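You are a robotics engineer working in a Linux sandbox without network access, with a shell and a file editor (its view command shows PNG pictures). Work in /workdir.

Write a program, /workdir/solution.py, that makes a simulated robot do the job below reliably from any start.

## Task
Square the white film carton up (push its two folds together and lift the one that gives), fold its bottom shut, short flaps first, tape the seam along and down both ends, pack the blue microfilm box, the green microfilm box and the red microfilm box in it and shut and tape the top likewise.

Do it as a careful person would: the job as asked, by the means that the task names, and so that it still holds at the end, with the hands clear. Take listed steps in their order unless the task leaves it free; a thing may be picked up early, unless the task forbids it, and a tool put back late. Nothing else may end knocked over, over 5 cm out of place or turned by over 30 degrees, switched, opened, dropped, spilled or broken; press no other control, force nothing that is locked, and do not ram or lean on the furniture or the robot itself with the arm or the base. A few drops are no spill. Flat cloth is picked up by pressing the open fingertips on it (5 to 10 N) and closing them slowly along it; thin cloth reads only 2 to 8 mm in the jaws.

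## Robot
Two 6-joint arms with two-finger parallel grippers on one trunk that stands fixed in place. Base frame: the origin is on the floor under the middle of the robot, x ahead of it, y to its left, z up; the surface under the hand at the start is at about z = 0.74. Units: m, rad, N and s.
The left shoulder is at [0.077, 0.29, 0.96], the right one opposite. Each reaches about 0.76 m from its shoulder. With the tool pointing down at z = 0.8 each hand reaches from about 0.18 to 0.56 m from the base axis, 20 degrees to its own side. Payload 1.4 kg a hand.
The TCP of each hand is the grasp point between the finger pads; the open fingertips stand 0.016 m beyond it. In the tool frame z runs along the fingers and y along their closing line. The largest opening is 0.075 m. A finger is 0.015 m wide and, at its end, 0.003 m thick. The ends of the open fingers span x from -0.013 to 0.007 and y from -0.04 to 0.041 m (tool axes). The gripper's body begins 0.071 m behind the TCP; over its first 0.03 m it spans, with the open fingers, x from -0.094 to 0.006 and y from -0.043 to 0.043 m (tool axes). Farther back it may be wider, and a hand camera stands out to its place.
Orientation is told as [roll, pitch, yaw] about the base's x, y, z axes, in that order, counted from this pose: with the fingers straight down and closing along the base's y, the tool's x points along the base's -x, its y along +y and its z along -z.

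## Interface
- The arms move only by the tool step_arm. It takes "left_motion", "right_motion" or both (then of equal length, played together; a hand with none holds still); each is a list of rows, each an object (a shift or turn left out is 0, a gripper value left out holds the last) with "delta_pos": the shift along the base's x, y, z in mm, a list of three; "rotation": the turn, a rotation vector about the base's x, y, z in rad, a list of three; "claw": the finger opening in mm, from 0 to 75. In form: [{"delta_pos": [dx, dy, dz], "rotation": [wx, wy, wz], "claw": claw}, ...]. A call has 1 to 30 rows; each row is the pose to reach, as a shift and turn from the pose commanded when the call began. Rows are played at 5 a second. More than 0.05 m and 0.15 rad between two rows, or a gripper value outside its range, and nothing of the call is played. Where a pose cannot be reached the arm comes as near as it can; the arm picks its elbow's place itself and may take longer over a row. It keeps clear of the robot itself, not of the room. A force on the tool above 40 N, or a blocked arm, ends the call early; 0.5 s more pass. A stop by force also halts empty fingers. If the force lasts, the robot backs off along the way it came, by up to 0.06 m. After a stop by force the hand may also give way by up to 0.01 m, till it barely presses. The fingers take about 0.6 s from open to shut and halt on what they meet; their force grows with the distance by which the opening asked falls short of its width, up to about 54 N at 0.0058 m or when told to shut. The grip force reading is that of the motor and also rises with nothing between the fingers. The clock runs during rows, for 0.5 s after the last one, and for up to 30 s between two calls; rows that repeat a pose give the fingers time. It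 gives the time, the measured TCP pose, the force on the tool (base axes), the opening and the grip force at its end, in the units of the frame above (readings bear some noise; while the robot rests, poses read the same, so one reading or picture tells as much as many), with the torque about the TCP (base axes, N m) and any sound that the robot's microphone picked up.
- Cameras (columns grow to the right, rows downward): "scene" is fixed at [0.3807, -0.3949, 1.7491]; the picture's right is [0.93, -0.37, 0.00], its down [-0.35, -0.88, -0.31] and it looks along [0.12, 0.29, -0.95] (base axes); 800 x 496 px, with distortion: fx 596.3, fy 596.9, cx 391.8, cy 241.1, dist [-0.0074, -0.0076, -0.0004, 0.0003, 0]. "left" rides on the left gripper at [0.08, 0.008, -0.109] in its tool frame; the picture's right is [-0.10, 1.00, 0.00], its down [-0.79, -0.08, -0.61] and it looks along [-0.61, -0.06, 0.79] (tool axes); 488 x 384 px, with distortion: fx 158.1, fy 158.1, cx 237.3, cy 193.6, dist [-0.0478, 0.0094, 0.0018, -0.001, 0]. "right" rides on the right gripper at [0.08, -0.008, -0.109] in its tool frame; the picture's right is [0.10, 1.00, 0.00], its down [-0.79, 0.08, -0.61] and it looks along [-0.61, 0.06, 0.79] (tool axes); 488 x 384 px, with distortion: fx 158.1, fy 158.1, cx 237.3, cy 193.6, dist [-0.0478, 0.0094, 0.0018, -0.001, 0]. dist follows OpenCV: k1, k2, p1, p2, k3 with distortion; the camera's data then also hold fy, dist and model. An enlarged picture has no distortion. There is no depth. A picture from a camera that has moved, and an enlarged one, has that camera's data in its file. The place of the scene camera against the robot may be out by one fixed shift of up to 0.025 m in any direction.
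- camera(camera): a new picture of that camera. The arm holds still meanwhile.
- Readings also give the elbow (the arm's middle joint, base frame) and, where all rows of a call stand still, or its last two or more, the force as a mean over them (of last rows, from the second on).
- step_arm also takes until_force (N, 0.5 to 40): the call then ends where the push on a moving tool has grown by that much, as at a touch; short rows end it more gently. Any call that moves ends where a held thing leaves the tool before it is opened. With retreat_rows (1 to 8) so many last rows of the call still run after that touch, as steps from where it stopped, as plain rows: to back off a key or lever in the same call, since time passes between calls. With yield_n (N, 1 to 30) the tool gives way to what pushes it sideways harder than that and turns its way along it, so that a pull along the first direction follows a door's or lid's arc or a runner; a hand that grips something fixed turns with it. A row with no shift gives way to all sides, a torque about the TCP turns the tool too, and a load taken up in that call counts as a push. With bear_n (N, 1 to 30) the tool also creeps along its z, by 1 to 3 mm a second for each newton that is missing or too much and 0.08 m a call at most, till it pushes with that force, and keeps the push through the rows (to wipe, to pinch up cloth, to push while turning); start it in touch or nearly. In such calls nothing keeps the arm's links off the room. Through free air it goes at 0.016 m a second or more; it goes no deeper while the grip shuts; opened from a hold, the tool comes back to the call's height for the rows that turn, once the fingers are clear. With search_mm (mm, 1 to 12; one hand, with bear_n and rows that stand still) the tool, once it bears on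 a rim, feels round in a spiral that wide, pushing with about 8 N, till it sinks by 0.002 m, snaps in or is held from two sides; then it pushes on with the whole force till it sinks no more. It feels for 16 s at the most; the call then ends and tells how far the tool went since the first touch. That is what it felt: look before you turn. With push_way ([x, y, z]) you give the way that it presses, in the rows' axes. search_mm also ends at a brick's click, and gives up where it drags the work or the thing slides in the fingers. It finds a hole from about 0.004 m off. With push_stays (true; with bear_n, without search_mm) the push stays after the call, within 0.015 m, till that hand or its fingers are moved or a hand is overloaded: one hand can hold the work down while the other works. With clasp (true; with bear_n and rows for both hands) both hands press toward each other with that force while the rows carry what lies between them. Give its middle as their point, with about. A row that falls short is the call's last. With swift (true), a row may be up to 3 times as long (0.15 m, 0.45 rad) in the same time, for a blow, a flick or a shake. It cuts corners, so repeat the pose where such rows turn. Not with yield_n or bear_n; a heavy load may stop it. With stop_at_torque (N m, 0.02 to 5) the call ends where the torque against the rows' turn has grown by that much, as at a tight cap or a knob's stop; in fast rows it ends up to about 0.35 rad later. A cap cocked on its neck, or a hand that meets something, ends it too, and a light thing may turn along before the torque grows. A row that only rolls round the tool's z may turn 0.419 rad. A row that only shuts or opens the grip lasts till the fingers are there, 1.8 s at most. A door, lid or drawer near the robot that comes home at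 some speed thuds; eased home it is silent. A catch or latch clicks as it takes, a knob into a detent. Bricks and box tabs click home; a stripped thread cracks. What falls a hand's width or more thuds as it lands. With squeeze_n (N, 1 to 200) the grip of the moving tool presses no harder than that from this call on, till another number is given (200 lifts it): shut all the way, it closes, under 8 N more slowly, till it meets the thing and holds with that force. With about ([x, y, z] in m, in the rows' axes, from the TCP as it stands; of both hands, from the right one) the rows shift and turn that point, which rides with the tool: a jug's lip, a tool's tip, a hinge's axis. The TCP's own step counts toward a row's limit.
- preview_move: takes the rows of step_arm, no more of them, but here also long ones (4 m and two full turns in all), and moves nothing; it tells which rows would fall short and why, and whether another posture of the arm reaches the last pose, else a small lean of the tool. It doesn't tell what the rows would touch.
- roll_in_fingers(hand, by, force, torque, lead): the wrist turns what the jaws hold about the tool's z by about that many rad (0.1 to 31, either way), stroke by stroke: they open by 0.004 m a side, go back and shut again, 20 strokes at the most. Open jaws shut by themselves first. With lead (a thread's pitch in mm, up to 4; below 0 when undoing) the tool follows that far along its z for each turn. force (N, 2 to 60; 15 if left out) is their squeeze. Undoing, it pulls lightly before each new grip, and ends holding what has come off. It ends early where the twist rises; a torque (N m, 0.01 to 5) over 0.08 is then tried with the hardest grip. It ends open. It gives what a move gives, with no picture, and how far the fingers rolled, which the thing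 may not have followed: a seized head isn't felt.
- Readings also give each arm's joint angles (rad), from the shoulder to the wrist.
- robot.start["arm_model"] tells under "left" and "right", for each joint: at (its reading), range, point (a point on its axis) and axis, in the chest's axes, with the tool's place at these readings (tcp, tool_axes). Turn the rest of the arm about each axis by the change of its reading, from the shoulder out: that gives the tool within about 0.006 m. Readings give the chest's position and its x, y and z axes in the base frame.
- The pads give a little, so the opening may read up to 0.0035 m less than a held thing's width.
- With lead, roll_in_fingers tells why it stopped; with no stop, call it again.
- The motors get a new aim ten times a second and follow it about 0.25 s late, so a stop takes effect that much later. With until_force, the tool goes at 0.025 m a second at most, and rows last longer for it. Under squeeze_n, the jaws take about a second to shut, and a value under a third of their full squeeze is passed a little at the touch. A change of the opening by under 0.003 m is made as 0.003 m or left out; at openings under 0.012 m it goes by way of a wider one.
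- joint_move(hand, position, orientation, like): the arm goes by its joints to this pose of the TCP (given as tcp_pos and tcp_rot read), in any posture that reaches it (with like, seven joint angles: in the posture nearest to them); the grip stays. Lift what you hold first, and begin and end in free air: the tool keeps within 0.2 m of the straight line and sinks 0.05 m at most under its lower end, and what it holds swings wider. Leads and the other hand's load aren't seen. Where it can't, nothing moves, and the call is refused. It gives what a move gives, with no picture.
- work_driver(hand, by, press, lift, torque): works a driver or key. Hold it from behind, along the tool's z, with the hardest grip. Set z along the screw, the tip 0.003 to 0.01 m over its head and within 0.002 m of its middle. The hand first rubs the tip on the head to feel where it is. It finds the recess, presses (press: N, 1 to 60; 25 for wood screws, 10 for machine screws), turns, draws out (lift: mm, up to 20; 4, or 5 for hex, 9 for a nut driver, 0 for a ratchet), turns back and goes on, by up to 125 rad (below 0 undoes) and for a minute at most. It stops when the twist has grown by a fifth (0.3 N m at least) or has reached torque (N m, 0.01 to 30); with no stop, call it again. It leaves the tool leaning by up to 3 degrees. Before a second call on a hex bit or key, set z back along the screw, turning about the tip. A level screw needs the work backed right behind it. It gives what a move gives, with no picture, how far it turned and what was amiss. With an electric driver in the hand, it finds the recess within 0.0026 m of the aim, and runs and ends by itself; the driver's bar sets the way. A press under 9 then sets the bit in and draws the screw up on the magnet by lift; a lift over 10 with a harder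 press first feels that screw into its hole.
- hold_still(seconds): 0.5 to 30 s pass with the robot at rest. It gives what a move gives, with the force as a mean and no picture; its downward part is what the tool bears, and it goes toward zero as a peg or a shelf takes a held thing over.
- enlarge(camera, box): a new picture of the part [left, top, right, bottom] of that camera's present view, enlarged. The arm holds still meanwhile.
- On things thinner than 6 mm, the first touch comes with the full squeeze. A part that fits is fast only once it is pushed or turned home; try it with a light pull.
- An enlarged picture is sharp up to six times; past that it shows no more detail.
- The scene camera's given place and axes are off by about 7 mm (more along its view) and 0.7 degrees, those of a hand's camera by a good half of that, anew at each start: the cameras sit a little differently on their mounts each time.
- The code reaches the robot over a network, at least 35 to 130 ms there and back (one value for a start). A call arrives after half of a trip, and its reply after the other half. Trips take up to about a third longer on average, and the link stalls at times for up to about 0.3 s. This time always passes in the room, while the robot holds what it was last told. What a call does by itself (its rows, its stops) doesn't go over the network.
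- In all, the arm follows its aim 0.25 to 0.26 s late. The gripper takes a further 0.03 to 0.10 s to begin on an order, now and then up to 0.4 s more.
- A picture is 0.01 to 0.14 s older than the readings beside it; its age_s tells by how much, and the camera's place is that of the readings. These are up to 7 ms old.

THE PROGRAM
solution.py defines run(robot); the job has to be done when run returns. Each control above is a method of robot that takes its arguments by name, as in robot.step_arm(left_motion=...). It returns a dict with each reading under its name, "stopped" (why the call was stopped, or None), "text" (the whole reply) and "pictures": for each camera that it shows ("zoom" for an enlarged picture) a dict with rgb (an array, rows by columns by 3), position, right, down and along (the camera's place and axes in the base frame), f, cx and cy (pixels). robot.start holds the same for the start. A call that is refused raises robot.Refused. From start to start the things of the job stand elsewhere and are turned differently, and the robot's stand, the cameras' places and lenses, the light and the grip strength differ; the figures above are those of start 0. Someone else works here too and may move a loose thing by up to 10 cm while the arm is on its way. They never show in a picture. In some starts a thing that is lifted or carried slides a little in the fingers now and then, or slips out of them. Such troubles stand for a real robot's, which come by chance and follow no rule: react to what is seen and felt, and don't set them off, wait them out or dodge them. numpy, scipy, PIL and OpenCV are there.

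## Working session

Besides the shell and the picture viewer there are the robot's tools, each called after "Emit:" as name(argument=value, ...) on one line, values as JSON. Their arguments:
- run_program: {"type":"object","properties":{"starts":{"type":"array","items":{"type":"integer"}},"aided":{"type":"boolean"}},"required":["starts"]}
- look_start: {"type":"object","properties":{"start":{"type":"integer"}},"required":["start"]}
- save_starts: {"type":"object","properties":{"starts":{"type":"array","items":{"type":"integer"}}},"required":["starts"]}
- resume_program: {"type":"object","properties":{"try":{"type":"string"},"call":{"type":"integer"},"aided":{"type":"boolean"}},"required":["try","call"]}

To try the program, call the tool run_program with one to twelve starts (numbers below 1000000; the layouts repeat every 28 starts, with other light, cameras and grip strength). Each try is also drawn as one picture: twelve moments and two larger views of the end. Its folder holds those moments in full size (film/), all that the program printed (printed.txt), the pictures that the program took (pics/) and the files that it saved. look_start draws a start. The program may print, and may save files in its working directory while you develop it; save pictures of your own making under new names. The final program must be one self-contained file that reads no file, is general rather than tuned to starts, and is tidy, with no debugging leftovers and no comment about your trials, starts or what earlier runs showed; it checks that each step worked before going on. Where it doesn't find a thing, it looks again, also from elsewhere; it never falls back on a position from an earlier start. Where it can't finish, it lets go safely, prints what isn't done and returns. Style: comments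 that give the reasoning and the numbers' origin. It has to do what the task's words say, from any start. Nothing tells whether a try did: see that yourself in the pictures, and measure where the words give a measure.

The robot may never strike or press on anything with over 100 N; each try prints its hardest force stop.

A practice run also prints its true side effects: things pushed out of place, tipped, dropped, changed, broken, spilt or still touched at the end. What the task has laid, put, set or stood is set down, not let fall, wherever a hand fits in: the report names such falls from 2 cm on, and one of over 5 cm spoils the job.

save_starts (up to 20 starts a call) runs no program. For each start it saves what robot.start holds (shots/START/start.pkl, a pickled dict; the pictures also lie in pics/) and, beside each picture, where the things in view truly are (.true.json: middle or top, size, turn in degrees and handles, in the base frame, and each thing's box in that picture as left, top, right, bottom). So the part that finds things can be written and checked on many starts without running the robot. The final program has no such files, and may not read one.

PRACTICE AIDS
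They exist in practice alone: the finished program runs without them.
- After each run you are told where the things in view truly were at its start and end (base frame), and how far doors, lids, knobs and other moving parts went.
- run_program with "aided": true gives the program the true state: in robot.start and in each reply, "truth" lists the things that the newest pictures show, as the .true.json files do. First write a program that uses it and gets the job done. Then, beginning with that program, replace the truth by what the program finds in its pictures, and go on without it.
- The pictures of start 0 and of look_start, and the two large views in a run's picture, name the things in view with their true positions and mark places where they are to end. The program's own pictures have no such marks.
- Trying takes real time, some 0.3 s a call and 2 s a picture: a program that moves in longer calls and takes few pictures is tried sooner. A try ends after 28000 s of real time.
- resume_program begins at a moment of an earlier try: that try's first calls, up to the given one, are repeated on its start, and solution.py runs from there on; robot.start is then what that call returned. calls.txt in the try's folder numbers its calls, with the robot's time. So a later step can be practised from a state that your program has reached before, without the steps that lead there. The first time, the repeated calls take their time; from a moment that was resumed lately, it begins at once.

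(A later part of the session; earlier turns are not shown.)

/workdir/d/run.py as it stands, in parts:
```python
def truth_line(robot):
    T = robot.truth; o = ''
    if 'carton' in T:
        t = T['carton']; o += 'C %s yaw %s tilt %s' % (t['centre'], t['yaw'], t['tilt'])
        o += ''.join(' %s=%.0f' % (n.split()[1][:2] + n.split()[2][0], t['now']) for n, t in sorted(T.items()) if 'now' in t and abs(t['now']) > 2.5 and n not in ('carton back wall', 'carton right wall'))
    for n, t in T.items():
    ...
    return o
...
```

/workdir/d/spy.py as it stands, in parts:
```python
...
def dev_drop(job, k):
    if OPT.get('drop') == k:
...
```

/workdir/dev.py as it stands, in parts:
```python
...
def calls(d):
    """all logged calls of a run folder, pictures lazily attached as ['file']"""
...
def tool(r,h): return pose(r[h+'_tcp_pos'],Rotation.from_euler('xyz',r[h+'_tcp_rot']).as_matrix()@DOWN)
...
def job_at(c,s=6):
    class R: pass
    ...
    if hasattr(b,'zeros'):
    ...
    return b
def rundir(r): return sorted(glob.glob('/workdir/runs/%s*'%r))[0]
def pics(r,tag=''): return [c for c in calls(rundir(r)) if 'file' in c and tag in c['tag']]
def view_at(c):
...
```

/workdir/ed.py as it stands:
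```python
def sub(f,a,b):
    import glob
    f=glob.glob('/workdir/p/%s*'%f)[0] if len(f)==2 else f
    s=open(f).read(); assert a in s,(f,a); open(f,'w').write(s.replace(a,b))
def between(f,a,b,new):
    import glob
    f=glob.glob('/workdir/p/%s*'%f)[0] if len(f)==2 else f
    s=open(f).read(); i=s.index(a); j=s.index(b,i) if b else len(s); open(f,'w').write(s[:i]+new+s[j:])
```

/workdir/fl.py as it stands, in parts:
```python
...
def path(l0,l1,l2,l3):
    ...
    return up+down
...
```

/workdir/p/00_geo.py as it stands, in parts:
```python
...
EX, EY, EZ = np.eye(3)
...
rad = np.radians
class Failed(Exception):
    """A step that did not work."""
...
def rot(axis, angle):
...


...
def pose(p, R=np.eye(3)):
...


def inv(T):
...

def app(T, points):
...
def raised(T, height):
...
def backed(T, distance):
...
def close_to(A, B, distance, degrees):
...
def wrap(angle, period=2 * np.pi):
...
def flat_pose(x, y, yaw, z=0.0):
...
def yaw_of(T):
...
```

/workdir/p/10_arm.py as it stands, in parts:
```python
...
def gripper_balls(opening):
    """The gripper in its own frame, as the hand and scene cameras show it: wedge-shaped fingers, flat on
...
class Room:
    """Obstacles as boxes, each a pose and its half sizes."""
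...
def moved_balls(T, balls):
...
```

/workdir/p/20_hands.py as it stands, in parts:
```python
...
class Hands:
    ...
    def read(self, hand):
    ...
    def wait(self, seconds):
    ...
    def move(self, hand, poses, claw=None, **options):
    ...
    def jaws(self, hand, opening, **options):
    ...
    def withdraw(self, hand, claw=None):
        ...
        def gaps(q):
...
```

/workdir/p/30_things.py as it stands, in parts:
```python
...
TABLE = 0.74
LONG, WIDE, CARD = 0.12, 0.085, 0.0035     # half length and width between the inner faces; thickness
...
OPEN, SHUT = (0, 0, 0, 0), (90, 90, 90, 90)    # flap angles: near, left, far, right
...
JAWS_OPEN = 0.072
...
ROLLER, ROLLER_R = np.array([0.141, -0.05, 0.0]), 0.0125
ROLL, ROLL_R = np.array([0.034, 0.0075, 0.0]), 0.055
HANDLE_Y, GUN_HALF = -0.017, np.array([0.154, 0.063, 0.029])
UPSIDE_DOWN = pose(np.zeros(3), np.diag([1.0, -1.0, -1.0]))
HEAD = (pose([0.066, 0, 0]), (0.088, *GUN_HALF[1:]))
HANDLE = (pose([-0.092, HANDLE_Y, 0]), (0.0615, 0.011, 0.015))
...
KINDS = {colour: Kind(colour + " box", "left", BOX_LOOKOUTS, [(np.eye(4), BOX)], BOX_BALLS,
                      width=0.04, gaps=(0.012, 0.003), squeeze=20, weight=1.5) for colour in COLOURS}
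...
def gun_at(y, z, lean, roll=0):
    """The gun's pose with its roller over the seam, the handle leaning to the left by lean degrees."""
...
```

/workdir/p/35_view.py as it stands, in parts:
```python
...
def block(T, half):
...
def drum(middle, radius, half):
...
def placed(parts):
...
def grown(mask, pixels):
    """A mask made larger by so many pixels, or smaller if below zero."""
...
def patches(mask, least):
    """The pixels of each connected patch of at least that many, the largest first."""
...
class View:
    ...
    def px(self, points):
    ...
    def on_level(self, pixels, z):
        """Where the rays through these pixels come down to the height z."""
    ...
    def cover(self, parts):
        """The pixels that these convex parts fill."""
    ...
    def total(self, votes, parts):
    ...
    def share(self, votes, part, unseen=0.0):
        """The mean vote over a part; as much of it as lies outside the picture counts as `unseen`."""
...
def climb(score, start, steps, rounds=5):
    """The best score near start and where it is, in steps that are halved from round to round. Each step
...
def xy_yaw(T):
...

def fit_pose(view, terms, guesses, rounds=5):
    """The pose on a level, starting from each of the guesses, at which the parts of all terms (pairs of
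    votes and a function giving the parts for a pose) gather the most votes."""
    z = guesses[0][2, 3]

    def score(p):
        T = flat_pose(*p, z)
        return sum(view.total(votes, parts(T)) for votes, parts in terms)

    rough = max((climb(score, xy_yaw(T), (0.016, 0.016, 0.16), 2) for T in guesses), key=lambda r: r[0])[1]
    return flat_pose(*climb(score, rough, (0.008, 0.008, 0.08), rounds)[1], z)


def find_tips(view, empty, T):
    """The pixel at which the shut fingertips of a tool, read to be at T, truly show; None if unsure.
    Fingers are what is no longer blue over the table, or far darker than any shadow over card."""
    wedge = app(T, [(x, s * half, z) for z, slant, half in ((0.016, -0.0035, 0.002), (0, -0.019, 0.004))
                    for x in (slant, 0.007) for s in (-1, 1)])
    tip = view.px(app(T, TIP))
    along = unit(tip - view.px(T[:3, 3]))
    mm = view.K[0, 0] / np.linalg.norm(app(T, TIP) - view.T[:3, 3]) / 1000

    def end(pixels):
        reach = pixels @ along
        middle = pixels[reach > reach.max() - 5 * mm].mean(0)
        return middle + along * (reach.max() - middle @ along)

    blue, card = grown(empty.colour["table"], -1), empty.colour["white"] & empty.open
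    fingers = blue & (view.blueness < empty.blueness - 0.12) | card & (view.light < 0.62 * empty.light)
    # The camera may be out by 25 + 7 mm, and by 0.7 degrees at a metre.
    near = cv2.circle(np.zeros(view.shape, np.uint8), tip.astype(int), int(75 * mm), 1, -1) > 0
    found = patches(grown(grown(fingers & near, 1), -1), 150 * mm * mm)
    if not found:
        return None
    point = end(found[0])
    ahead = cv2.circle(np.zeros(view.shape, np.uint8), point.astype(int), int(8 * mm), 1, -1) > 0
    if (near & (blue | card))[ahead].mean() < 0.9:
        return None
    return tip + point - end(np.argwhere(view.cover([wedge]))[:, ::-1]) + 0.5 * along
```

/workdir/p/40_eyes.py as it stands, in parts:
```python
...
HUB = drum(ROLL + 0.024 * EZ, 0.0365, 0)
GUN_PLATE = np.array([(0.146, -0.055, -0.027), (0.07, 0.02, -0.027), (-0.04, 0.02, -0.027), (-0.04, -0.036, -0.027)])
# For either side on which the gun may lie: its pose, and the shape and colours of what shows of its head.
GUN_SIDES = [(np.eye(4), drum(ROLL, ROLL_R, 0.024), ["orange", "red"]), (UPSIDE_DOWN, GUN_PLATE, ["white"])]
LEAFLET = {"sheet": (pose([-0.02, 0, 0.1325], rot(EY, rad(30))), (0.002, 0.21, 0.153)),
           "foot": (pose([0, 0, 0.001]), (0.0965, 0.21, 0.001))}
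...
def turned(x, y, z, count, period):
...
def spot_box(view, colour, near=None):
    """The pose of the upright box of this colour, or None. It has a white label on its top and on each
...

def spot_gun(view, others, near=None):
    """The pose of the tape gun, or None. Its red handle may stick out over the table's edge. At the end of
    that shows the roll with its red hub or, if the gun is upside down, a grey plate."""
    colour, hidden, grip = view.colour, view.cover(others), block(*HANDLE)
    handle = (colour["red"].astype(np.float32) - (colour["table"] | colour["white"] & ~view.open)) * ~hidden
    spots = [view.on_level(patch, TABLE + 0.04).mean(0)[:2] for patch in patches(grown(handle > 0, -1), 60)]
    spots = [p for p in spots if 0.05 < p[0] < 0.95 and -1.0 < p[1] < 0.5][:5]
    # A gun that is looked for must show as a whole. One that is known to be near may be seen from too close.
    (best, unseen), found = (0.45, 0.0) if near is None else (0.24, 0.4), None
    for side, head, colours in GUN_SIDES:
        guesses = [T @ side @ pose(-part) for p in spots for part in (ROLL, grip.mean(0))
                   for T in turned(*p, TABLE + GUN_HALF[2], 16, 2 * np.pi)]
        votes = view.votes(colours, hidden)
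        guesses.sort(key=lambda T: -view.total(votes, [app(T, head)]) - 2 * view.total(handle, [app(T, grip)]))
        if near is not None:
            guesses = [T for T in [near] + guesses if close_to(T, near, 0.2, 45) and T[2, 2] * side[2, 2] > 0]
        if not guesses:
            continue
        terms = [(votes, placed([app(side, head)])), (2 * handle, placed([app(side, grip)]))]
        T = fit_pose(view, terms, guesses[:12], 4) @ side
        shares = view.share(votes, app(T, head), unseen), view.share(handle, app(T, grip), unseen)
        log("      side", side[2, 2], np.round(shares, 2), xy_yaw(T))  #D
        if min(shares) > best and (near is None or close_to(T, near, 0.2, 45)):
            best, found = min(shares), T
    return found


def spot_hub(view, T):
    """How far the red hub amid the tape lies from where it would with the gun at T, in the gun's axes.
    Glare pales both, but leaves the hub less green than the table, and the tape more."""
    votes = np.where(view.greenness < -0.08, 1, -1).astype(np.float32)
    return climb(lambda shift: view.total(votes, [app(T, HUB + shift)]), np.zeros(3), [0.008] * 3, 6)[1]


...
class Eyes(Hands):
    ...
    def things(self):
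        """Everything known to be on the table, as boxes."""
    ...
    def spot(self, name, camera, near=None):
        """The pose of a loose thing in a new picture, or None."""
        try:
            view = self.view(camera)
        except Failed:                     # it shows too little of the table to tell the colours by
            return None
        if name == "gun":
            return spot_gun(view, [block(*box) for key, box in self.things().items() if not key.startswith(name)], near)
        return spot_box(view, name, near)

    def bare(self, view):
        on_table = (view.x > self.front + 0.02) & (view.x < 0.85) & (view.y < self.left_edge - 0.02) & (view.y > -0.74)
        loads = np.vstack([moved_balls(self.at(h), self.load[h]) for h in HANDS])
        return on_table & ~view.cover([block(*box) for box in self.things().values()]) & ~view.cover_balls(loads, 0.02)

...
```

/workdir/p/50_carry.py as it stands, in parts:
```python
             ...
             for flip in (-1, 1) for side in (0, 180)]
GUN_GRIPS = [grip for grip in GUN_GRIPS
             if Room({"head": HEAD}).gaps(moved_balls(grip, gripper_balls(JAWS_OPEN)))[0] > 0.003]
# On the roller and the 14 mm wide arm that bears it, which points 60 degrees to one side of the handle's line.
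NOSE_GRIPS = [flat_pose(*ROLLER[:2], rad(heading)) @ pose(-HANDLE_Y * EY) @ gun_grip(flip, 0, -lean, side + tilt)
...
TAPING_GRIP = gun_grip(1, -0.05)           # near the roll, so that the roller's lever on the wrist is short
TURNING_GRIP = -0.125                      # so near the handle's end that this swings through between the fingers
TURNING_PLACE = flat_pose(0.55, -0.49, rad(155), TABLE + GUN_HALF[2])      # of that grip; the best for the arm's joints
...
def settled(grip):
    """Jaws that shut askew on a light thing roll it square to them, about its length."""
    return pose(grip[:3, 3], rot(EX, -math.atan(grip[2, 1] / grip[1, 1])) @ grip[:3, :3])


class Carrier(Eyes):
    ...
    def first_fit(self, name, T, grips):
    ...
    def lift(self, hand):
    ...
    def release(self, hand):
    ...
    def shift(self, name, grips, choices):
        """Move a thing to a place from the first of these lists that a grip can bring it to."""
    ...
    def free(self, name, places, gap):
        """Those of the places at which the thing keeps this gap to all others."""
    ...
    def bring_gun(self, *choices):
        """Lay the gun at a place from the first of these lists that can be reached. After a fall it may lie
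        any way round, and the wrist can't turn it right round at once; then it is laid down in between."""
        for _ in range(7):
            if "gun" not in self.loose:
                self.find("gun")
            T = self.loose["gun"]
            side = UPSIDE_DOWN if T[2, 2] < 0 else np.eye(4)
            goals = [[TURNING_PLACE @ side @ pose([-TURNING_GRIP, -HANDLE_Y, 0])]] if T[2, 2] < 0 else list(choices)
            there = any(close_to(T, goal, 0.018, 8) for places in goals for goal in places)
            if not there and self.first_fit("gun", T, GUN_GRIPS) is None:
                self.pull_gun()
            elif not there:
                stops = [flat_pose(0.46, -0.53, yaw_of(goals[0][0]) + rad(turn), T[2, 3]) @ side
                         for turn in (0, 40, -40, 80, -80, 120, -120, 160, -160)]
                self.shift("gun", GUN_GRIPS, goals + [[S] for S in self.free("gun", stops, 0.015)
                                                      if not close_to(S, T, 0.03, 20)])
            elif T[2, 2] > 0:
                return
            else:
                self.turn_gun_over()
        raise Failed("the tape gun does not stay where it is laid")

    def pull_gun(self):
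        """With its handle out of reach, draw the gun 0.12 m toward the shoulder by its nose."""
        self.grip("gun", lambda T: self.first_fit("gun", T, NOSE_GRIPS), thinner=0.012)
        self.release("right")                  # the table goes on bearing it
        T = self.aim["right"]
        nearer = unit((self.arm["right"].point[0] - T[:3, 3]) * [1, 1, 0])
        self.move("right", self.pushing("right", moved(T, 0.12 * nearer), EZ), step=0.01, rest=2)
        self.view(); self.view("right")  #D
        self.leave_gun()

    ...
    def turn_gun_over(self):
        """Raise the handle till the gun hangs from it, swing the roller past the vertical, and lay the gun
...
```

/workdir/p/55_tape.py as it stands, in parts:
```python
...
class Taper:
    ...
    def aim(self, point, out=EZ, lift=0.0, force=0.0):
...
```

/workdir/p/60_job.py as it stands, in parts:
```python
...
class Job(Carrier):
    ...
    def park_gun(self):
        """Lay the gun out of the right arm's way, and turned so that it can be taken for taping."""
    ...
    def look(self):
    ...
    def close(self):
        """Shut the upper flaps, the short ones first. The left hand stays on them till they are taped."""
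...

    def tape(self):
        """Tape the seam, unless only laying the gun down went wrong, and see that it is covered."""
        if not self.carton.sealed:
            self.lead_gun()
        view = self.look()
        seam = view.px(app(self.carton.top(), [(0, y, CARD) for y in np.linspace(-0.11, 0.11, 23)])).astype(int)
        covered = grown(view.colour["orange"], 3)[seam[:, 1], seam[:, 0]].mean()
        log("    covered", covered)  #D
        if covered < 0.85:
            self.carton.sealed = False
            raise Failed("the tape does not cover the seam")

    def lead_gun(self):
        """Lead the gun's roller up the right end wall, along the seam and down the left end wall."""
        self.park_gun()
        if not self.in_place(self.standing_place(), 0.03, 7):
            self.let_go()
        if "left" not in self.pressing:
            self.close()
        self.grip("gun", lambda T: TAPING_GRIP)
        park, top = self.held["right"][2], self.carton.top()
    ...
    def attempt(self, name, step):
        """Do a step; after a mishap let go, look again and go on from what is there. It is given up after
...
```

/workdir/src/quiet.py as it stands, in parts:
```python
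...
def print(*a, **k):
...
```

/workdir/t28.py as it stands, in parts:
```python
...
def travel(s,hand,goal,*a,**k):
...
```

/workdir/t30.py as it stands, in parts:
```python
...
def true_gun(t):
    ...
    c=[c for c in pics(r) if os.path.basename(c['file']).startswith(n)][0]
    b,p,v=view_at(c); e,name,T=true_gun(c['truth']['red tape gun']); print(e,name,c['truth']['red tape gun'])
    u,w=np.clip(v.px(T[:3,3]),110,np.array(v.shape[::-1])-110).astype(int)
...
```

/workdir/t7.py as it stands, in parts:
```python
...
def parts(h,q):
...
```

View /workdir/v/a.jpg

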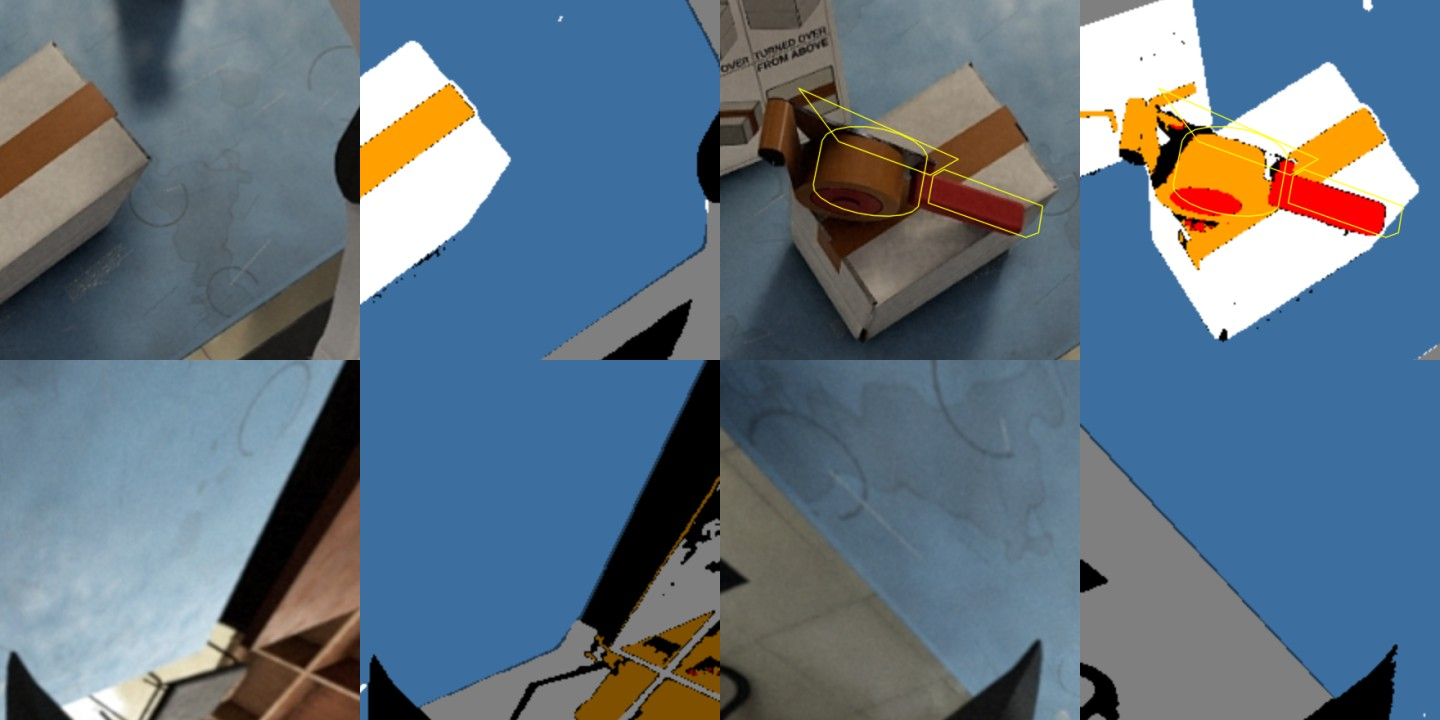

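```bash
cd /workdir && cp -r p p_bak114 && python3 - <<'E'
from ed import *
between('40','GUN_PLATE = np.array','LEAFLET = {','''GUN_TAPE = [drum(ROLL, ROLL_R, 0.024), drum(ROLLER, ROLLER_R, 0.024)]
GUN_PLATE = np.array([(0.146, -0.055, -0.027), (0.07, 0.02, -0.027), (-0.04, 0.02, -0.027), (-0.04, -0.036, -0.027)])
# The gun's pose above what bears it: as it should lie and, after a fall, upside down or on either edge.
GUN_RESTS = [pose(GUN_HALF[2] * EZ), raised(UPSIDE_DOWN, GUN_HALF[2]),
             pose(0.05 * EZ, rot(EY, -rad(21)) @ rot(EX, -np.pi / 2)),
             pose(0.046 * EZ, rot(EY, -rad(7)) @ rot(EX, np.pi / 2))]
''')
between('40','def spot_gun','def spot_hub','''def spot_gun(view, others, level, near=None):
    """The pose of the tape gun on this level, or None. Its red handle may stick out over the table's edge.
    At the end of that is the roll, with a red hub on one face and a grey plate over most of the other."""
    colour, hidden, grip = view.colour, view.cover(others), block(*HANDLE)
    red, card = colour["red"].astype(np.float32) * ~hidden, colour["white"] & ~hidden & (level > TABLE)
    handle = red - (colour["table"] | colour["white"] & ~view.open | card) * ~hidden
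    tape, grey = view.votes(["orange", "red"], hidden) - card, view.votes(["white"], hidden)
    on_hub, on_plate = red - colour["orange"] / np.float32(2), grey - card - tape - (tape > 0)
    spots = [view.on_level(patch, level + 0.04).mean(0)[:2] for patch in patches(grown(handle > 0, -1), 60)]
    spots = [p for p in spots if 0.05 < p[0] < 0.95 and -1.0 < p[1] < 0.5][:5]

    def score(T):
        if np.dot(view.T[:3, 3] - T[:3, 3], T[:3, 2]) > 0:
            terms = (tape, GUN_TAPE), (on_hub, [HUB])
        else:
            terms = (tape, GUN_TAPE + [GUN_PLATE]), (on_plate, [GUN_PLATE])
        return 2 * view.total(handle, [app(T, grip)]) + sum(view.total(v, placed(parts)(T)) for v, parts in terms)

    # A gun that is looked for must show as a whole. One that is known to be near may be seen from too close.
    (least, unseen), found = (0.45, 0.0) if near is None else (0.24, 0.4), []
    for rest in GUN_RESTS:
        guesses = [T @ pose(-app(rest, part) * [1, 1, 0]) for p in spots for part in (ROLL, grip.mean(0))
                   for T in turned(*p, level, 16, 2 * np.pi)]
        guesses.sort(key=lambda T: -score(T @ rest))
        if near is not None:
            guesses = [T for T in [flat_pose(*xy_yaw(near), level)] + guesses if close_to(T @ rest, near, 0.2, 45)]
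        if not guesses:
            continue
        T = best_pose(lambda T: score(T @ rest), guesses[:12], 4) @ rest
        votes, head = (grey, GUN_PLATE) if T[2, 2] < -0.5 else (tape, GUN_TAPE[0])
        shares = view.share(votes, app(T, head), unseen), view.share(handle, app(T, grip), unseen)
        log("      rest", T[2, :3].round(1), np.round(shares, 2), round(score(T)), xy_yaw(T))  #D
        if min(shares) > least and (near is None or close_to(T, near, 0.2, 45)):
            found.append(T)
    return max(found, key=score, default=None)


''')
between('35','def fit_pose','def find_tips','''def best_pose(score, guesses, rounds):
    """The pose on a level with the best score, starting from each of the guesses."""
    def at(p):
        return score(flat_pose(*p, guesses[0][2, 3]))

    rough = max((climb(at, xy_yaw(T), (0.016, 0.016, 0.16), 2) for T in guesses), key=lambda r: r[0])[1]
    return flat_pose(*climb(at, rough, (0.008, 0.008, 0.08), rounds)[1], guesses[0][2, 3])


def fit_pose(view, terms, guesses, rounds=5):
    """The pose at which the parts of all terms (pairs of votes and a function giving the parts for a pose)
    gather the most votes."""
    return best_pose(lambda T: sum(view.total(votes, parts(T)) for votes, parts in terms), guesses, rounds)


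''')
between('40','        if name == "gun":\n            return spot_gun','    def bare','''        if name != "gun":
            return spot_box(view, name, near)

        def others(*names):
            return [block(*box) for key, box in self.things().items() if not key.startswith(names)]

        if self.carton is not None and self.carton.upper == SHUT and (near is None or near[2, 3] > TABLE + 0.1):
            top = self.carton.top()            # it may have fallen on the lid
            T = spot_gun(view, others("gun", "carton"), top[2, 3] + CARD, near)
            if T is not None and (np.abs(app(inv(top) @ T, KINDS[name].middle)[:2]) < (WIDE + 0.01, LONG + 0.01)).all():
                return T
        return spot_gun(view, others("gun"), TABLE, near)

''')
between('50','GUN_GRIPS = [grip for grip in GUN_GRIPS','# On the roller and','''# The same on a gun that lies on an edge, which puts its handle 18 mm higher or 9 mm lower than when flat.
EDGE_GRIPS = [pose(HANDLE_Y * EY, rot(EX, np.pi / 2)) @ pose(-HANDLE_Y * EY) @ backed(grip, distance)
              for grip in GUN_GRIPS for distance in (-0.006, 0.009) if grip[0, 3] > -0.09]
GUN_GRIPS, EDGE_GRIPS = ([grip for grip in grips
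                          if Room({"head": HEAD}).gaps(moved_balls(grip, gripper_balls(JAWS_OPEN)))[0] > 0.003]
                         for grips in (GUN_GRIPS, EDGE_GRIPS))
''')
sub('50','rot(EX, -math.atan(grip[2, 1] / grip[1, 1]))','rot(EX, -wrap(math.atan2(grip[2, 1], grip[1, 1]), np.pi / 2))')
between('50','            side = UPSIDE_DOWN if','    def pull_gun','''            side = UPSIDE_DOWN if T[2, 2] < -0.5 else np.eye(4)
            goals = [[TURNING_PLACE @ side @ pose([-TURNING_GRIP, -HANDLE_Y, 0])]] if T[2, 2] < -0.5 else list(choices)
            stops = self.free("gun", [flat_pose(0.46, -0.53, yaw_of(goals[0][0]) + rad(turn), TABLE + GUN_HALF[2]) @ side
                                      for turn in (0, 40, -40, 80, -80, 120, -120, 160, -160)], 0.015)
            if abs(T[2, 2]) < 0.5:
                # From its edge, the hand can only roll it halfway. Set down so on its roll's rim, it sinks flat.
                aslant = pose(0.034 * EZ, rot(EX, rad(45) * np.sign(T[2, 1])))
                self.shift("gun", EDGE_GRIPS, [[S @ aslant] for S in stops])
            elif any(close_to(T, goal, 0.018, 8) for places in goals for goal in places):
                if T[2, 2] > 0:
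                    return
                self.turn_gun_over()
            elif self.first_fit("gun", T, GUN_GRIPS) is None:
                self.pull_gun()
            else:
                self.shift("gun", GUN_GRIPS, goals + [[S] for S in stops if not close_to(S, T, 0.03, 20)])
        raise Failed("the tape gun does not stay where it is laid")

''')
between('60','    def tape(self):','    def lead_gun','''    def tape(self):
        """Tape the seam, unless only laying the gun down went wrong, and see that it is covered."""
        if not self.carton.sealed:
            self.lead_gun()
        if not self.seam_covered():
            self.park_gun()                    # it may have fallen on the seam
            if not self.seam_covered():
                self.carton.sealed = False
                raise Failed("the tape does not cover the seam")

    def seam_covered(self):
        view = self.look()
        seam = view.px(app(self.carton.top(), [(0, y, CARD) for y in np.linspace(-0.11, 0.11, 23)])).astype(int)
        log("    covered", grown(view.colour["orange"], 3)[seam[:, 1], seam[:, 0]].mean())  #D
        return grown(view.colour["orange"], 3)[seam[:, 1], seam[:, 0]].mean() >= 0.85

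''')
E
grep -n "spot_gun\|GUN_SIDES" p/*.py
cat > t31.py <<'E'
# old against new spot_gun on recorded pictures
import sys; args=sys.argv[1:]; __name__='x'
exec(open('t30.py').read())
src=open('p_bak114/40_eyes.py').read()
GUN_SIDES = [(np.eye(4), drum(ROLL, ROLL_R, 0.024), ["orange", "red"]), (UPSIDE_DOWN, GUN_PLATE, ["white"])]
exec(src[src.index('def spot_gun'):src.index('def spot_hub')].replace('def spot_gun','def old_gun'))
def log(*a): pass
def d(T,G): 
    if T is None: return '      None      '
    h=app(inv(G),app(T,(-0.06,HANDLE_Y,0)))-(-0.06,HANDLE_Y,0)
    return '%4.0f %4.0f %4.0f%s'%(1e3*h[0],1e3*h[1],np.degrees(wrap(yaw_of(T)-yaw_of(G))),' ' if abs(T[2,2]-G[2,2])<0.3 else '!')
for dd in sorted(glob.glob('runs/%s*'%args[0])):
    P=[c for c in calls(dd) if 'file' in c and c['belief']]
    for c in P:
        t={t['name']:t for t in c['reply']['truth']}.get('red tape gun')
        if t is None or t['centre'][2]>0.772: continue
        cam=c['file'].split('_')[-1][:-4]; b=job_at(c)
        if cam=='left' or 'right' in b.held or not b.calibrated: continue
        near=b.loose.get('gun')
        if cam=='scene' and near is not None: continue
        if cam=='right' and near is None: continue
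        b,p,v=view_at(c); e,name,G=true_gun(t)
        O=[block(*box) for key, box in b.things().items() if not key.startswith('gun')]
        t0=time.time(); T=spot_gun(v,O,TABLE,near); t1=time.time()-t0
        print(os.path.basename(dd)[4:],os.path.basename(c['file'])[:9],name,'| old',d(old_gun(v,O,near),G),'| new',d(T,G),'%.1fs'%t1,flush=True)
E
OMP_NUM_THREADS=1 python3 t31.py 107 > o1.txt 2>&1; cat o1.txt | cut -c1-90
```

```text
p/40_eyes.py:73:def spot_gun(view, others, level, near=None):
p/40_eyes.py:184:            T = spot_gun(view, others("gun", "carton"), top[2, 3] + CARD, near)
p/40_eyes.py:187:        return spot_gun(view, others("gun"), TABLE, near)
start160 086_scene flat | old   27   10    3  | new   25   10    3  0.6s
start160 087_scene flat | old   27   10    3  | new   26   10    3  0.5s
start160 088_scene flat | old   27   10    3  | new   26   10    3  0.5s
start160 090_right flat | old   24   12    3  | new   22   12    3  0.2s
start160 104_right flat | old   28    1    4  | new   28    2    5  0.2s
start160 280_right flat | old   28   -3    4  | new   26   -3    4  0.2s
start160 296_right flat | old   27   -3    4  | new   26   -2    4  0.2s
start160 301_right flat | old   28   -2    4  | new   26   -3    4  0.2s
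start160 316_scene flat | old       None       | new       None       0.4s
start160 317_scene flat | old       None       | new       None       0.4s
start160 321_right flat | old   30   -8    5  | new   29   -8    5  0.2s
start160 333_right flat | old   27   -3    4  | new   27   -3    4  0.2s
start160 356_right flat | old   26   -3    4  | new   26   -3    4  0.2s
start160 431_right flat | old   26   -4    4  | new   26   -4    4  0.2s
start160 442_right flat | old   28   -3    3  | new   27   -3    4  0.2s
start160 461_right flat | old   28   -5    4  | new   27   -5    4  0.2s
start160 472_right flat | old   29   -4    4  | new   29   -4    4  0.2s
start164 087_scene flat | old   26    3    3  | new   25    4    3  0.6s
start164 088_scene flat | old   25    3    4  | new   24    3    3  0.5s
start164 089_scene flat | old   25    4    4  | new   25    3    4  0.5s
start164 091_right flat | old   26    6    3  | new   25    7    3  0.2s
start164 105_right flat | old   29   -3    4  | new   29   -3    4  0.2s
start164 274_right flat | old   29   -3    4  | new   29   -3    4  0.2s
start164 370_right flat | old   29   -3    3  | new   29   -3    3  0.2s
start164 520_right flat | old   29   -3    3  | new   28   -3    3  0.2s
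start164 612_right flat | old   29   -3    3  | new   30   -3    4  0.2s
start164 615_right flat | old   30   -4    3  | new   29   -4    4  0.2s
start164 627_right flat | old   26    7    3  | new   26    7    3  0.2s
start165 095_right flat | old   -9    0    0  | new  -10    0    0  0.2s
start165 108_right flat | old  -11    7    0  | new  -11    7    0  0.2s
start165 265_right flat | old  -11    5    1  | new  -11    5    1  0.2s
start165 360_right flat | old  -11    5    1  | new  -11    6    1  0.2s
start165 509_right flat | old  -11    5    1  | new  -11    5    1  0.2s
start165 603_right flat | old  -12    6    1  | new  -10    6    1  0.2s
start165 607_right flat | old  -10    7   -0  | new  -10    7   -0  0.2s
start165 619_right flat | old  -10   -3    0  | new   -9   -3    0  0.2s
start166 085_scene flat | old       None       | new       None       0.5s
start166 086_scene flat | old       None       | new       None       0.5s
start166 087_scene flat | old       None       | new       None       0.5s
start166 091_right flat | old  -13   -3    0  | new  -14   -3   -0  0.2s
start166 105_right flat | old  -18   -2    1  | new  -18   -2    1  0.3s
start166 260_right flat | old  -18   -2    1  | new  -16   -2    1  0.2s
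start166 357_right flat | old  -17   -2    0  | new  -15   -2    1  0.3s
start166 507_right flat | old  -16   -1    0  | new  -16   -1    0  0.3s
start166 599_right flat | old  -18   -1    1  | new  -17   -1    1  0.3s
start166 602_right flat | old  -17   -1    0  | new  -16   -0    1  0.3s
start166 614_right flat | old  -14   -2    0  | new  -15   -3    0  0.2s
start167 089_scene flat | old       None       | new       None       0.5s
start167 090_scene flat | old       None       | new       None       0.5s
start167 091_scene flat | old       None       | new       None       0.5s
start167 096_right flat | old   -7    6    2  | new   -7    6    3  0.2s
start167 109_right flat | old  -10    8    1  | new  -10    8    1  0.2s
start167 262_right flat | old  -14   -0    2  | new  -13   -0    2  0.2s
start167 357_right flat | old  -14    0    1  | new  -13    0    1  0.2s
start167 509_right flat | old  -14    0    1  | new  -12   -0    1  0.2s
start167 601_right flat | old  -14    1   -0  | new  -12    2    1  0.2s
start167 605_right flat | old   -5    9   -0  | new   -6    9   -0  0.2s
start167 614_right flat | old   -9    4    0  | new   -8    4    0  0.2s
start168 084_scene flat | old   -1   -2    2  | new   -2   -2    2  0.5s
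start168 085_scene flat | old   -1   -2    2  | new   -2   -2    2  0.5s
start168 086_scene flat | old   -3   -3    2  | new   -2   -2    2  0.5s
start168 089_right flat | old   -2    0    2  | new   -3   -1    2  0.2s
start168 102_right flat | old   -2    3    1  | new   -2    3    1  0.2s
start168 258_right flat | old   -3    1    2  | new   -4    2    1  0.2s
start168 353_right flat | old   -4    2    2  | new   -4    2    2  0.2s
start168 505_right flat | old   -5    2    1  | new   -5    2    1  0.2s
start168 603_scene flat | old       None       | new       None       0.5s
start168 615_scene flat | old       None       | new       None       0.5s
start168 627_scene flat | old       None       | new       None       0.5s
start168 639_scene flat | old       None       | new       None       0.5s
start168 651_scene flat | old       None       | new       None       0.5s
start168 652_scene flat | old       None       | new       None       0.5s
start169 090_right flat | old    2    9    2  | new    2    9    2  0.2s
start169 104_right flat | old    2    8    1  | new    2    8    1  0.2s
start169 248_right flat | old   -3    3    1  | new   -1    4    1  0.2s
start169 346_right flat | old   -1    3    2  | new   -1    3    2  0.2s
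start169 497_right flat | old   -2    2    2  | new   -2    2    2  0.2s
start169 590_right flat | old    0    3    2  | new    0    3    2  0.2s
start169 594_right flat | old    1    6    1  | new    1    6    1  0.2s
start169 606_right flat | old   -2    6    0  | new   -2    6    0  0.2s
start170 091_right flat | old    8    4    2  | new    8    4    2  0.2s
start170 105_right flat | old   10    0    1  | new   10    0    1  0.2s
start170 260_right flat | old    4   -1    2  | new    4   -1    2  0.2s
start170 354_right flat | old    4   -1    2  | new    5   -0    2  0.2s
start170 505_right flat | old    3   -0    2  | new    3   -0    2  0.2s
start170 599_right flat | old    4    0    2  | new    4    0    2  0.2s
start170 603_right flat | old   13    1    1  | new   12    1    1  0.2s
start170 615_right flat | old    9    1    1  | new   10    1    1  0.2s
```

```bash
cd /workdir && python3 - <<'E'
from ed import *
between('d/spy.py','def dev_drop',None,'''def dev_drop(*a): pass
def dev_drops(job, spots):
    r = job.robot
    for k, p in enumerate(spots):
        r.tag = 'drop%d' % k; log('== drop', k, p, 't=%.0f' % r.t)
        job.grip('gun', lambda T: TAPING_GRIP); job.lift('right')
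        job.travel('right', job.carton.top() @ gun_at(*p) @ TAPING_GRIP, margin=0.015, step=0.03)
        job.release('right'); job.jaws('right', JAWS_OPEN); job.wait(1)
        job.move('right', backed(job.aim['right'], 0.05)); job.wait(1)
        job.withdraw('right'); job.look(); job.view('right'); log('    DROPPED', truth_line(r))
        ok = job.attempt('park', job.park_gun); job.view('right'); log('    RESULT', ok, truth_line(r)); builtins.print(k, ok)
        if not ok: break
''')
E
RES="107_start165 7;107_start169 13" OPT="{'retry':1,'until':-1,'pre':'dev_drops(job,[(-0.1,0.046,88,20),(-0.03,0.046,15),(-0.3,0.06,88,55),(-0.19,-0.03,-20),(0.05,0.042,88,12),(0.166,0.04,88)])'}" python3 mk.py
```

```text
resume 107_start165 call 326 laying the tape gun aside 666.1 666.1
resume 107_start169 call 556 putting the tape gun back 1161.2 1161.2
```

Emit:
resume_program(try="107_start165", call=326, aided=true)

```text
start 165: the program ran to its end; ended at 714 s after 46 calls; force stops 0; side effects: none; picture: runs/114_start165/film.png
truly, at the start (base frame, m): white film carton middle [0.483, -0.153, 0.742], turned -76.0 degrees; blue microfilm box middle [0.495, 0.072, 0.789], turned -171.0 degrees; white film carton inside top [0.433, -0.165, 0.828], turned -76.0 degrees; green microfilm box middle [0.48, 0.194, 0.789], turned 109.0 degrees; red microfilm box middle [0.694, 0.037, 0.789], turned -100.0 degrees; white film carton left bottom flap middle [0.38, -0.142, 0.749], turned to 0.0 degrees (shut 90.0, open 0.0); white film carton front bottom flap middle [0.385, -0.177, 0.742], turned to 0.0 degrees (shut 90.0, open 0.0); white film carton left wall middle [0.475, -0.119, 0.749], turned to 2.0 degrees (shut 90.0, open 0.0); white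 film carton back bottom flap middle [0.426, -0.342, 0.752], turned to 0.0 degrees (shut 90.0, open 0.0); white film carton back wall middle [0.524, -0.318, 0.752], turned to 178.0 degrees (shut 90.0, open 0.0); white film carton left top flap middle [0.569, -0.095, 0.749], turned to 0.0 degrees (shut 90.0, open 0.0); white film carton front top flap middle [0.582, -0.128, 0.742], turned to 0.0 degrees (shut 90.0, open 0.0); white film carton back top flap middle [0.622, -0.293, 0.752], turned to 0.0 degrees (shut 90.0, open 0.0)
truly, at the end (base frame, m): white film carton middle [0.35, -0.163, 0.884], turned -85.0 degrees; blue microfilm box middle [0.407, 0.351, 0.789], turned -91.0 degrees; white film carton inside top [0.436, -0.156, 0.936], turned -85.0 degrees; green microfilm box middle [0.322, 0.353, 0.789], turned 90.0 degrees; red microfilm box middle [0.486, 0.355, 0.789], turned -89.0 degrees; white film carton right wall middle [0.447, -0.279, 0.884], turned to 88.8 degrees (shut 90.0, open 0.0); white film carton right bottom flap middle [0.444, -0.236, 0.938], turned to 90.1 degrees (shut 90.0, open 0.0); white film carton front bottom flap middle [0.393, -0.16, 0.942], turned to 90.3 degrees (shut 90.0, open 0.0); white film carton right top flap middle [0.447, -0.279, 0.787], turned to 0.0 degrees (shut 90.0, open 0.0); white film carton back bottom flap middle [0.48, -0.155, 0.942], turned to 90.3 degrees (shut 90.0, open 0.0); white film carton front top flap middle [0.351, -0.163, 0.783], turned to 1.2 degrees (shut 90.0, open 0.0); white film carton back wall middle [0.523, -0.152, 0.884], turned to 91.2 degrees (shut 90.0, open 0.0); white film carton left bottom flap middle [0.429, -0.079, 0.938], turned to 90.1 degrees (shut 90.0, open 0.0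); white film carton back top flap middle [0.523, -0.152, 0.783], turned to -0.6 degrees (shut 90.0, open 0.0); white film carton left wall middle [0.426, -0.036, 0.884], turned to 88.8 degrees (shut 90.0, open 0.0); white film carton left top flap middle [0.426, -0.036, 0.787], turned to -0.0 degrees (shut 90.0, open 0.0)
truly, parts that move: white film carton left bottom flap turns from 90 (shut) to 0 (open) degrees: 0 at the start, 0 to 100.4 on the way, 90.1 at the end; white film carton front bottom flap turns from 90 (shut) to 0 (open) degrees: 0 at the start, -1.3 to 90.3 on the way, 90.3 at the end; white film carton left wall turns from 90 (shut) to 0 (open) degrees: 2 at the start, 2 to 133.4 on the way, 88.8 at the end; white film carton back bottom flap turns from 90 (shut) to 0 (open) degrees: 0 at the start, -10.2 to 90.3 on the way, 90.3 at the end; white film carton back wall turns from 90 (shut) to 0 (open) degrees: 178 at the start, 46.6 to 178 on the way, 91.2 at the end; white film carton left top flap turns from 90 (shut) to 0 (open) degrees: 0 at the start, 0 to 0 on the way, -0 at the end; white film carton front top flap turns from 90 (shut) to 0 (open) degrees: 0 at the start, -1.7 to 2 on the way, 1.2 at the end; white film carton back top flap turns from 90 (shut) to 0 (open) degrees: 0 at the start, -0.6 to 5.1 on the way, -0.6 at the end
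Trouble with park: no grip reaches the tape gun.
Trouble with park: no grip reaches the tape gun.
Trouble with park: no grip reaches the tape gun.
Trouble with park: no grip reaches the tape gun.
Trouble with park: no grip reaches the tape gun.
0 False
ok t=712
```

```bash
cd /workdir && cut -c1-250 $(ls -d runs/* | tail -1)/log.txt | sed 's/ bab=.*| G/ G/'
```

```text
== drop 0 (-0.1, 0.046, 88, 20) t=666
      rest [0. 0. 1.] [0.81 0.88] 33291 [ 0.36  -0.672  0.565]
    take gun [ 0.36  -0.671  0.534] [ 0.36  -0.672  0.565]
    width 0.0218
      684.1 heard: thud
    carton [ 0.429 -0.161  0.077] 90.0 True 1.0 0.0
    DROPPED C [0.35, -0.163, 0.884] yaw -85.0 tilt 90 G [0.701, -0.011, 0.767] -89 TILT 176
      rest [0. 0. 1.] [ 0.   -0.01] -44 [ 0.752  0.01  -0.553]
      rest [ 0.  0. -1.] [0.45 0.15] 800 [ 0.617  0.013 -1.441]
      rest [ 0.4 -0.9  0. ] [-0.04  0.  ] -34 [0.686 0.061 2.889]
      rest [0.1 1.  0. ] [ 0.   -0.01] -60 [ 0.754  0.016 -0.393]
      rest [0. 0. 1.] [0.38 0.55] 3240 [ 0.688 -0.018 -1.853]
      rest [ 0.  0. -1.] [0.85 0.8 ] 6832 [ 0.689 -0.017 -1.551]
      rest [ 0.4 -0.9  0. ] [0.04 0.62] 3423 [ 0.704 -0.017 -1.571]
      rest [0.1 1.  0. ] [0.35 0.61] 3008 [ 0.685 -0.014 -1.783]
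    TROUBLE park no grip reaches the tape gun
    carton [ 0.429 -0.159  0.077] 90.0 True 1.0 0.0
      rest [0. 0. 1.] [ 0.   -0.01] -44 [ 0.752  0.012 -0.553]
      rest [ 0.  0. -1.] [0.44 0.15] 811 [ 0.616  0.014 -1.441]
      rest [ 0.4 -0.9  0. ] [-0.04  0.  ] -37 [0.686 0.061 2.889]
      rest [0.1 1.  0. ] [ 0.   -0.01] -60 [ 0.756  0.017 -0.393]
      rest [0. 0. 1.] [0.38 0.55] 3284 [ 0.688 -0.019 -1.843]
      rest [ 0.  0. -1.] [0.85 0.78] 6833 [ 0.689 -0.017 -1.551]
      rest [ 0.4 -0.9  0. ] [0.04 0.61] 3441 [ 0.705 -0.018 -1.571]
      rest [0.1 1.  0. ] [0.32 0.64] 3074 [ 0.687 -0.015 -1.753]
    TROUBLE park no grip reaches the tape gun
    carton [ 0.429 -0.159  0.077] 90.0 True 0.99 0.01
      rest [0. 0. 1.] [ 0.   -0.01] -40 [ 0.753  0.009 -0.563]
      rest [ 0.  0. -1.] [0.41 0.13] 719 [ 0.62   0.016 -1.411]
      rest [ 0.4 -0.9  0. ] [-0.03  0.  ] -27 [0.687 0.06  2.889]
      rest [0.1 1.  0. ] [ 0.   -0.01] -58 [ 0.757  0.016 -0.393]
      rest [0. 0. 1.] [0.38 0.55] 3248 [ 0.688 -0.018 -1.853]
      rest [ 0.  0. -1.] [0.85 0.8 ] 6850 [ 0.689 -0.017 -1.551]
      rest [ 0.4 -0.9  0. ] [0.04 0.61] 3459 [ 0.705 -0.018 -1.571]
      rest [0.1 1.  0. ] [0.33 0.64] 3060 [ 0.687 -0.014 -1.773]
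    TROUBLE park no grip reaches the tape gun
    carton [ 0.429 -0.159  0.077] 90.0 True 1.0 0.0
      rest [0. 0. 1.] [ 0.   -0.01] -48 [ 0.753  0.01  -0.553]
      rest [ 0.  0. -1.] [0.44 0.15] 816 [ 0.616  0.016 -1.441]
      rest [ 0.4 -0.9  0. ] [-0.04  0.  ] -39 [0.687 0.06  2.889]
      rest [0.1 1.  0. ] [ 0.   -0.01] -56 [ 0.758  0.015 -0.393]
      rest [0. 0. 1.] [0.38 0.54] 3236 [ 0.688 -0.019 -1.843]
      rest [ 0.  0. -1.] [0.84 0.81] 6848 [ 0.689 -0.016 -1.551]
      rest [ 0.4 -0.9  0. ] [0.05 0.62] 3433 [ 0.704 -0.017 -1.571]
      rest [0.1 1.  0. ] [0.33 0.62] 3034 [ 0.686 -0.015 -1.773]
    TROUBLE park no grip reaches the tape gun
    carton [ 0.429 -0.159  0.077] 90.0 True 1.0 0.0
      rest [0. 0. 1.] [ 0.   -0.01] -42 [ 0.753  0.011 -0.553]
      rest [ 0.  0. -1.] [0.44 0.14] 782 [ 0.618  0.015 -1.421]
      rest [ 0.4 -0.9  0. ] [-0.04  0.  ] -33 [0.686 0.062 2.909]
      rest [0.1 1.  0. ] [ 0.   -0.01] -60 [ 0.759  0.014 -0.393]
      rest [0. 0. 1.] [0.39 0.54] 3254 [ 0.688 -0.019 -1.843]
      rest [ 0.  0. -1.] [0.84 0.8 ] 6859 [ 0.69  -0.017 -1.551]
      rest [ 0.4 -0.9  0. ] [0.04 0.61] 3447 [ 0.705 -0.018 -1.571]
      rest [0.1 1.  0. ] [0.34 0.63] 3027 [ 0.686 -0.014 -1.783]
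    TROUBLE park no grip reaches the tape gun
    RESULT False C [0.35, -0.163, 0.884] yaw -85.0 tilt 90 G [0.701, -0.011, 0.767] -89 TILT 176
```

View /workdir/runs/114_start165/film.png

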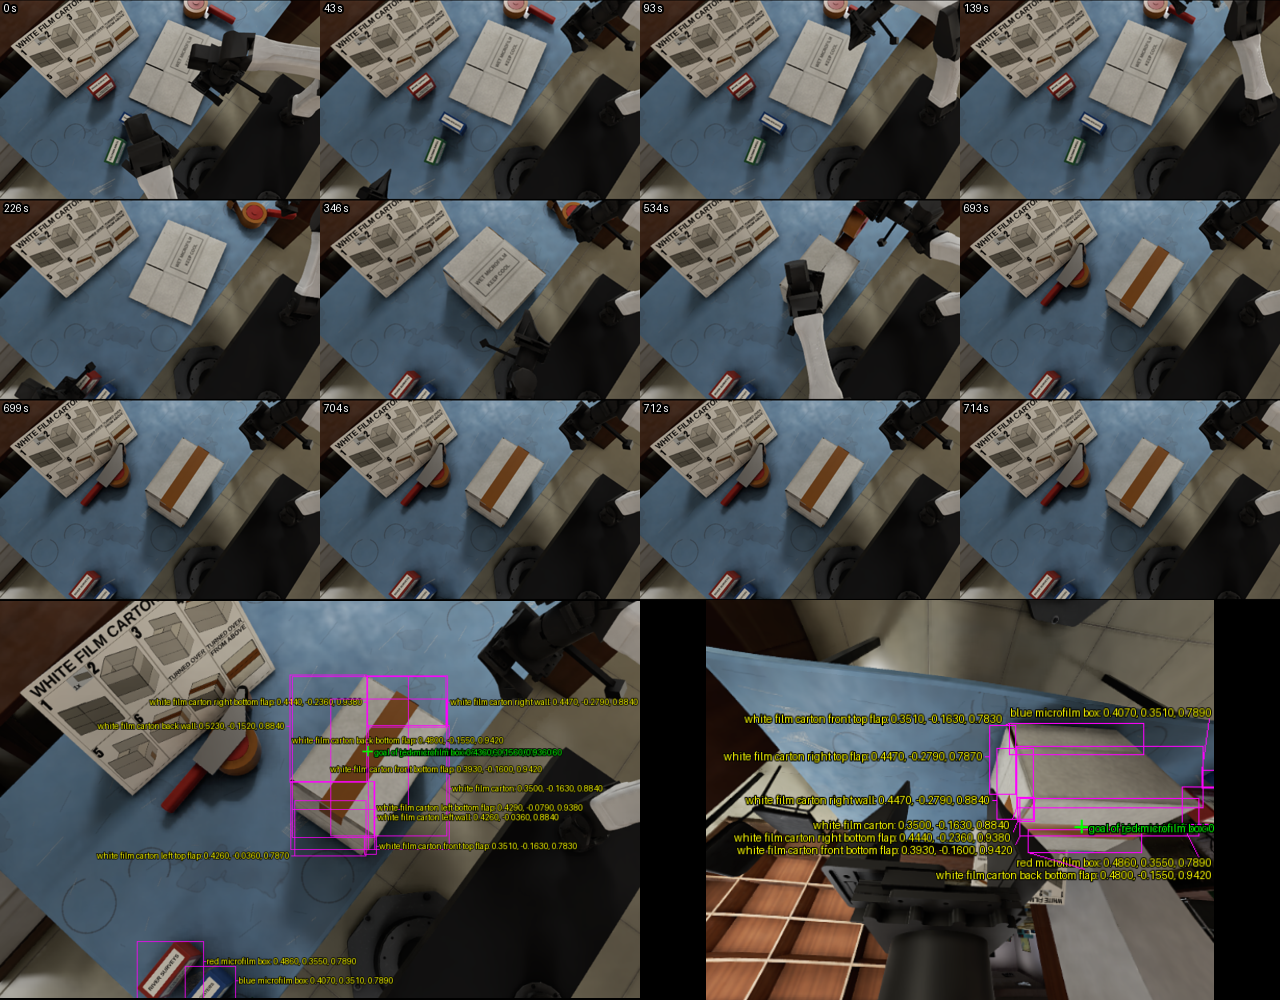

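```bash
cd /workdir && cat > t32.py <<'E'
exec(open('dev.py').read())
n=0
for d in sorted(glob.glob('runs/*')):
    if int(d[5:8])<85 or not os.path.exists(d+'/calls.pkl'): continue
    try: C=calls(d)
    except Exception: continue
    n+=1
    for i,c in enumerate(C):
        s=c['reply'].get('stopped')
        if c['name']=='step_arm' and s and 'left the tool' in s and i and 0.016<C[i-1]['reply']['right_width']<0.026 and c['reply']['right_width']<0.012:
            T=tool(c['reply'],'right'); 
            g=[x['truth']['red tape gun'] for x in C[i:i+12] if 'red tape gun' in [t['name'] for t in x['reply']['truth']]]
            print(d[5:],c['tag'][:20],round(c['t']),'tcp',T[:3,3],'z',T[:3,2].round(1),'y',T[:3,1].round(1),g and (g[-1]['centre'],g[-1]['yaw'],g[-1]['tilt']))
print(n)
E
python3 t32.py; grep -l "tape gun has slipped out\|carried has slipped" runs/*/printed.txt | tr '\n' ' '
```

```text
087_start2 taping the bottom 564 tcp [ 0.45  -0.417  1.116] z [1.  0.1 0.1] y [-0.1  1.   0.2] []
088_start105 taping the bottom 558 tcp [ 0.402 -0.672  0.853] z [ 0.1 -0.2 -1. ] y [ 0.8 -0.6  0.2] ([0.388, -0.668, 0.769], 38.0, 0)
107_start160 taping the bottom 577 tcp [ 0.394 -0.689  0.857] z [ 0.3 -0.2 -0.9] y [ 0.8 -0.5  0.4] ([0.378, -0.701, 0.769], 37.0, 0)
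107_start168 taping the top 1194 tcp [ 0.49  -0.689  0.94 ] z [ 0.4 -0.4 -0.8] y [ 0.9 -0.   0.4] ([0.62, -0.706, 0.769], 124.0, 0)
108_start168 putting the tape gun 1369 tcp [ 0.432 -0.597  0.801] z [-0.3 -0.3 -0.9] y [ 0.7 -0.7  0. ] ([0.532, -0.545, 0.769], 45.0, 0)
112_start164 taping the bottom 797 tcp [ 0.62  -0.593  0.984] z [ 0.6 -0.7 -0.5] y [ 0.7  0.7 -0. ] ([0.708, -0.591, 0.789], 169.0, 90)
80
runs/108_start168/printed.txt runs/112_start164/printed.txt 
```

```bash
cd /workdir && RES="107_start165 7;107_start169 13" OPT="{'retry':1,'until':-1,'pre':'dev_drops(job,[(-0.03,0.03,15),(-0.19,-0.03,-20),(-0.356,0.066,88,60),(-0.2,-0.02,-10),(0.02,0.04,45),(-0.3,0.06,88,55),(0.166,0.04,88)])'}" python3 mk.py
```

```text
resume 107_start165 call 326 laying the tape gun aside 666.1 666.1
resume 107_start169 call 556 putting the tape gun back 1161.2 1161.2
```

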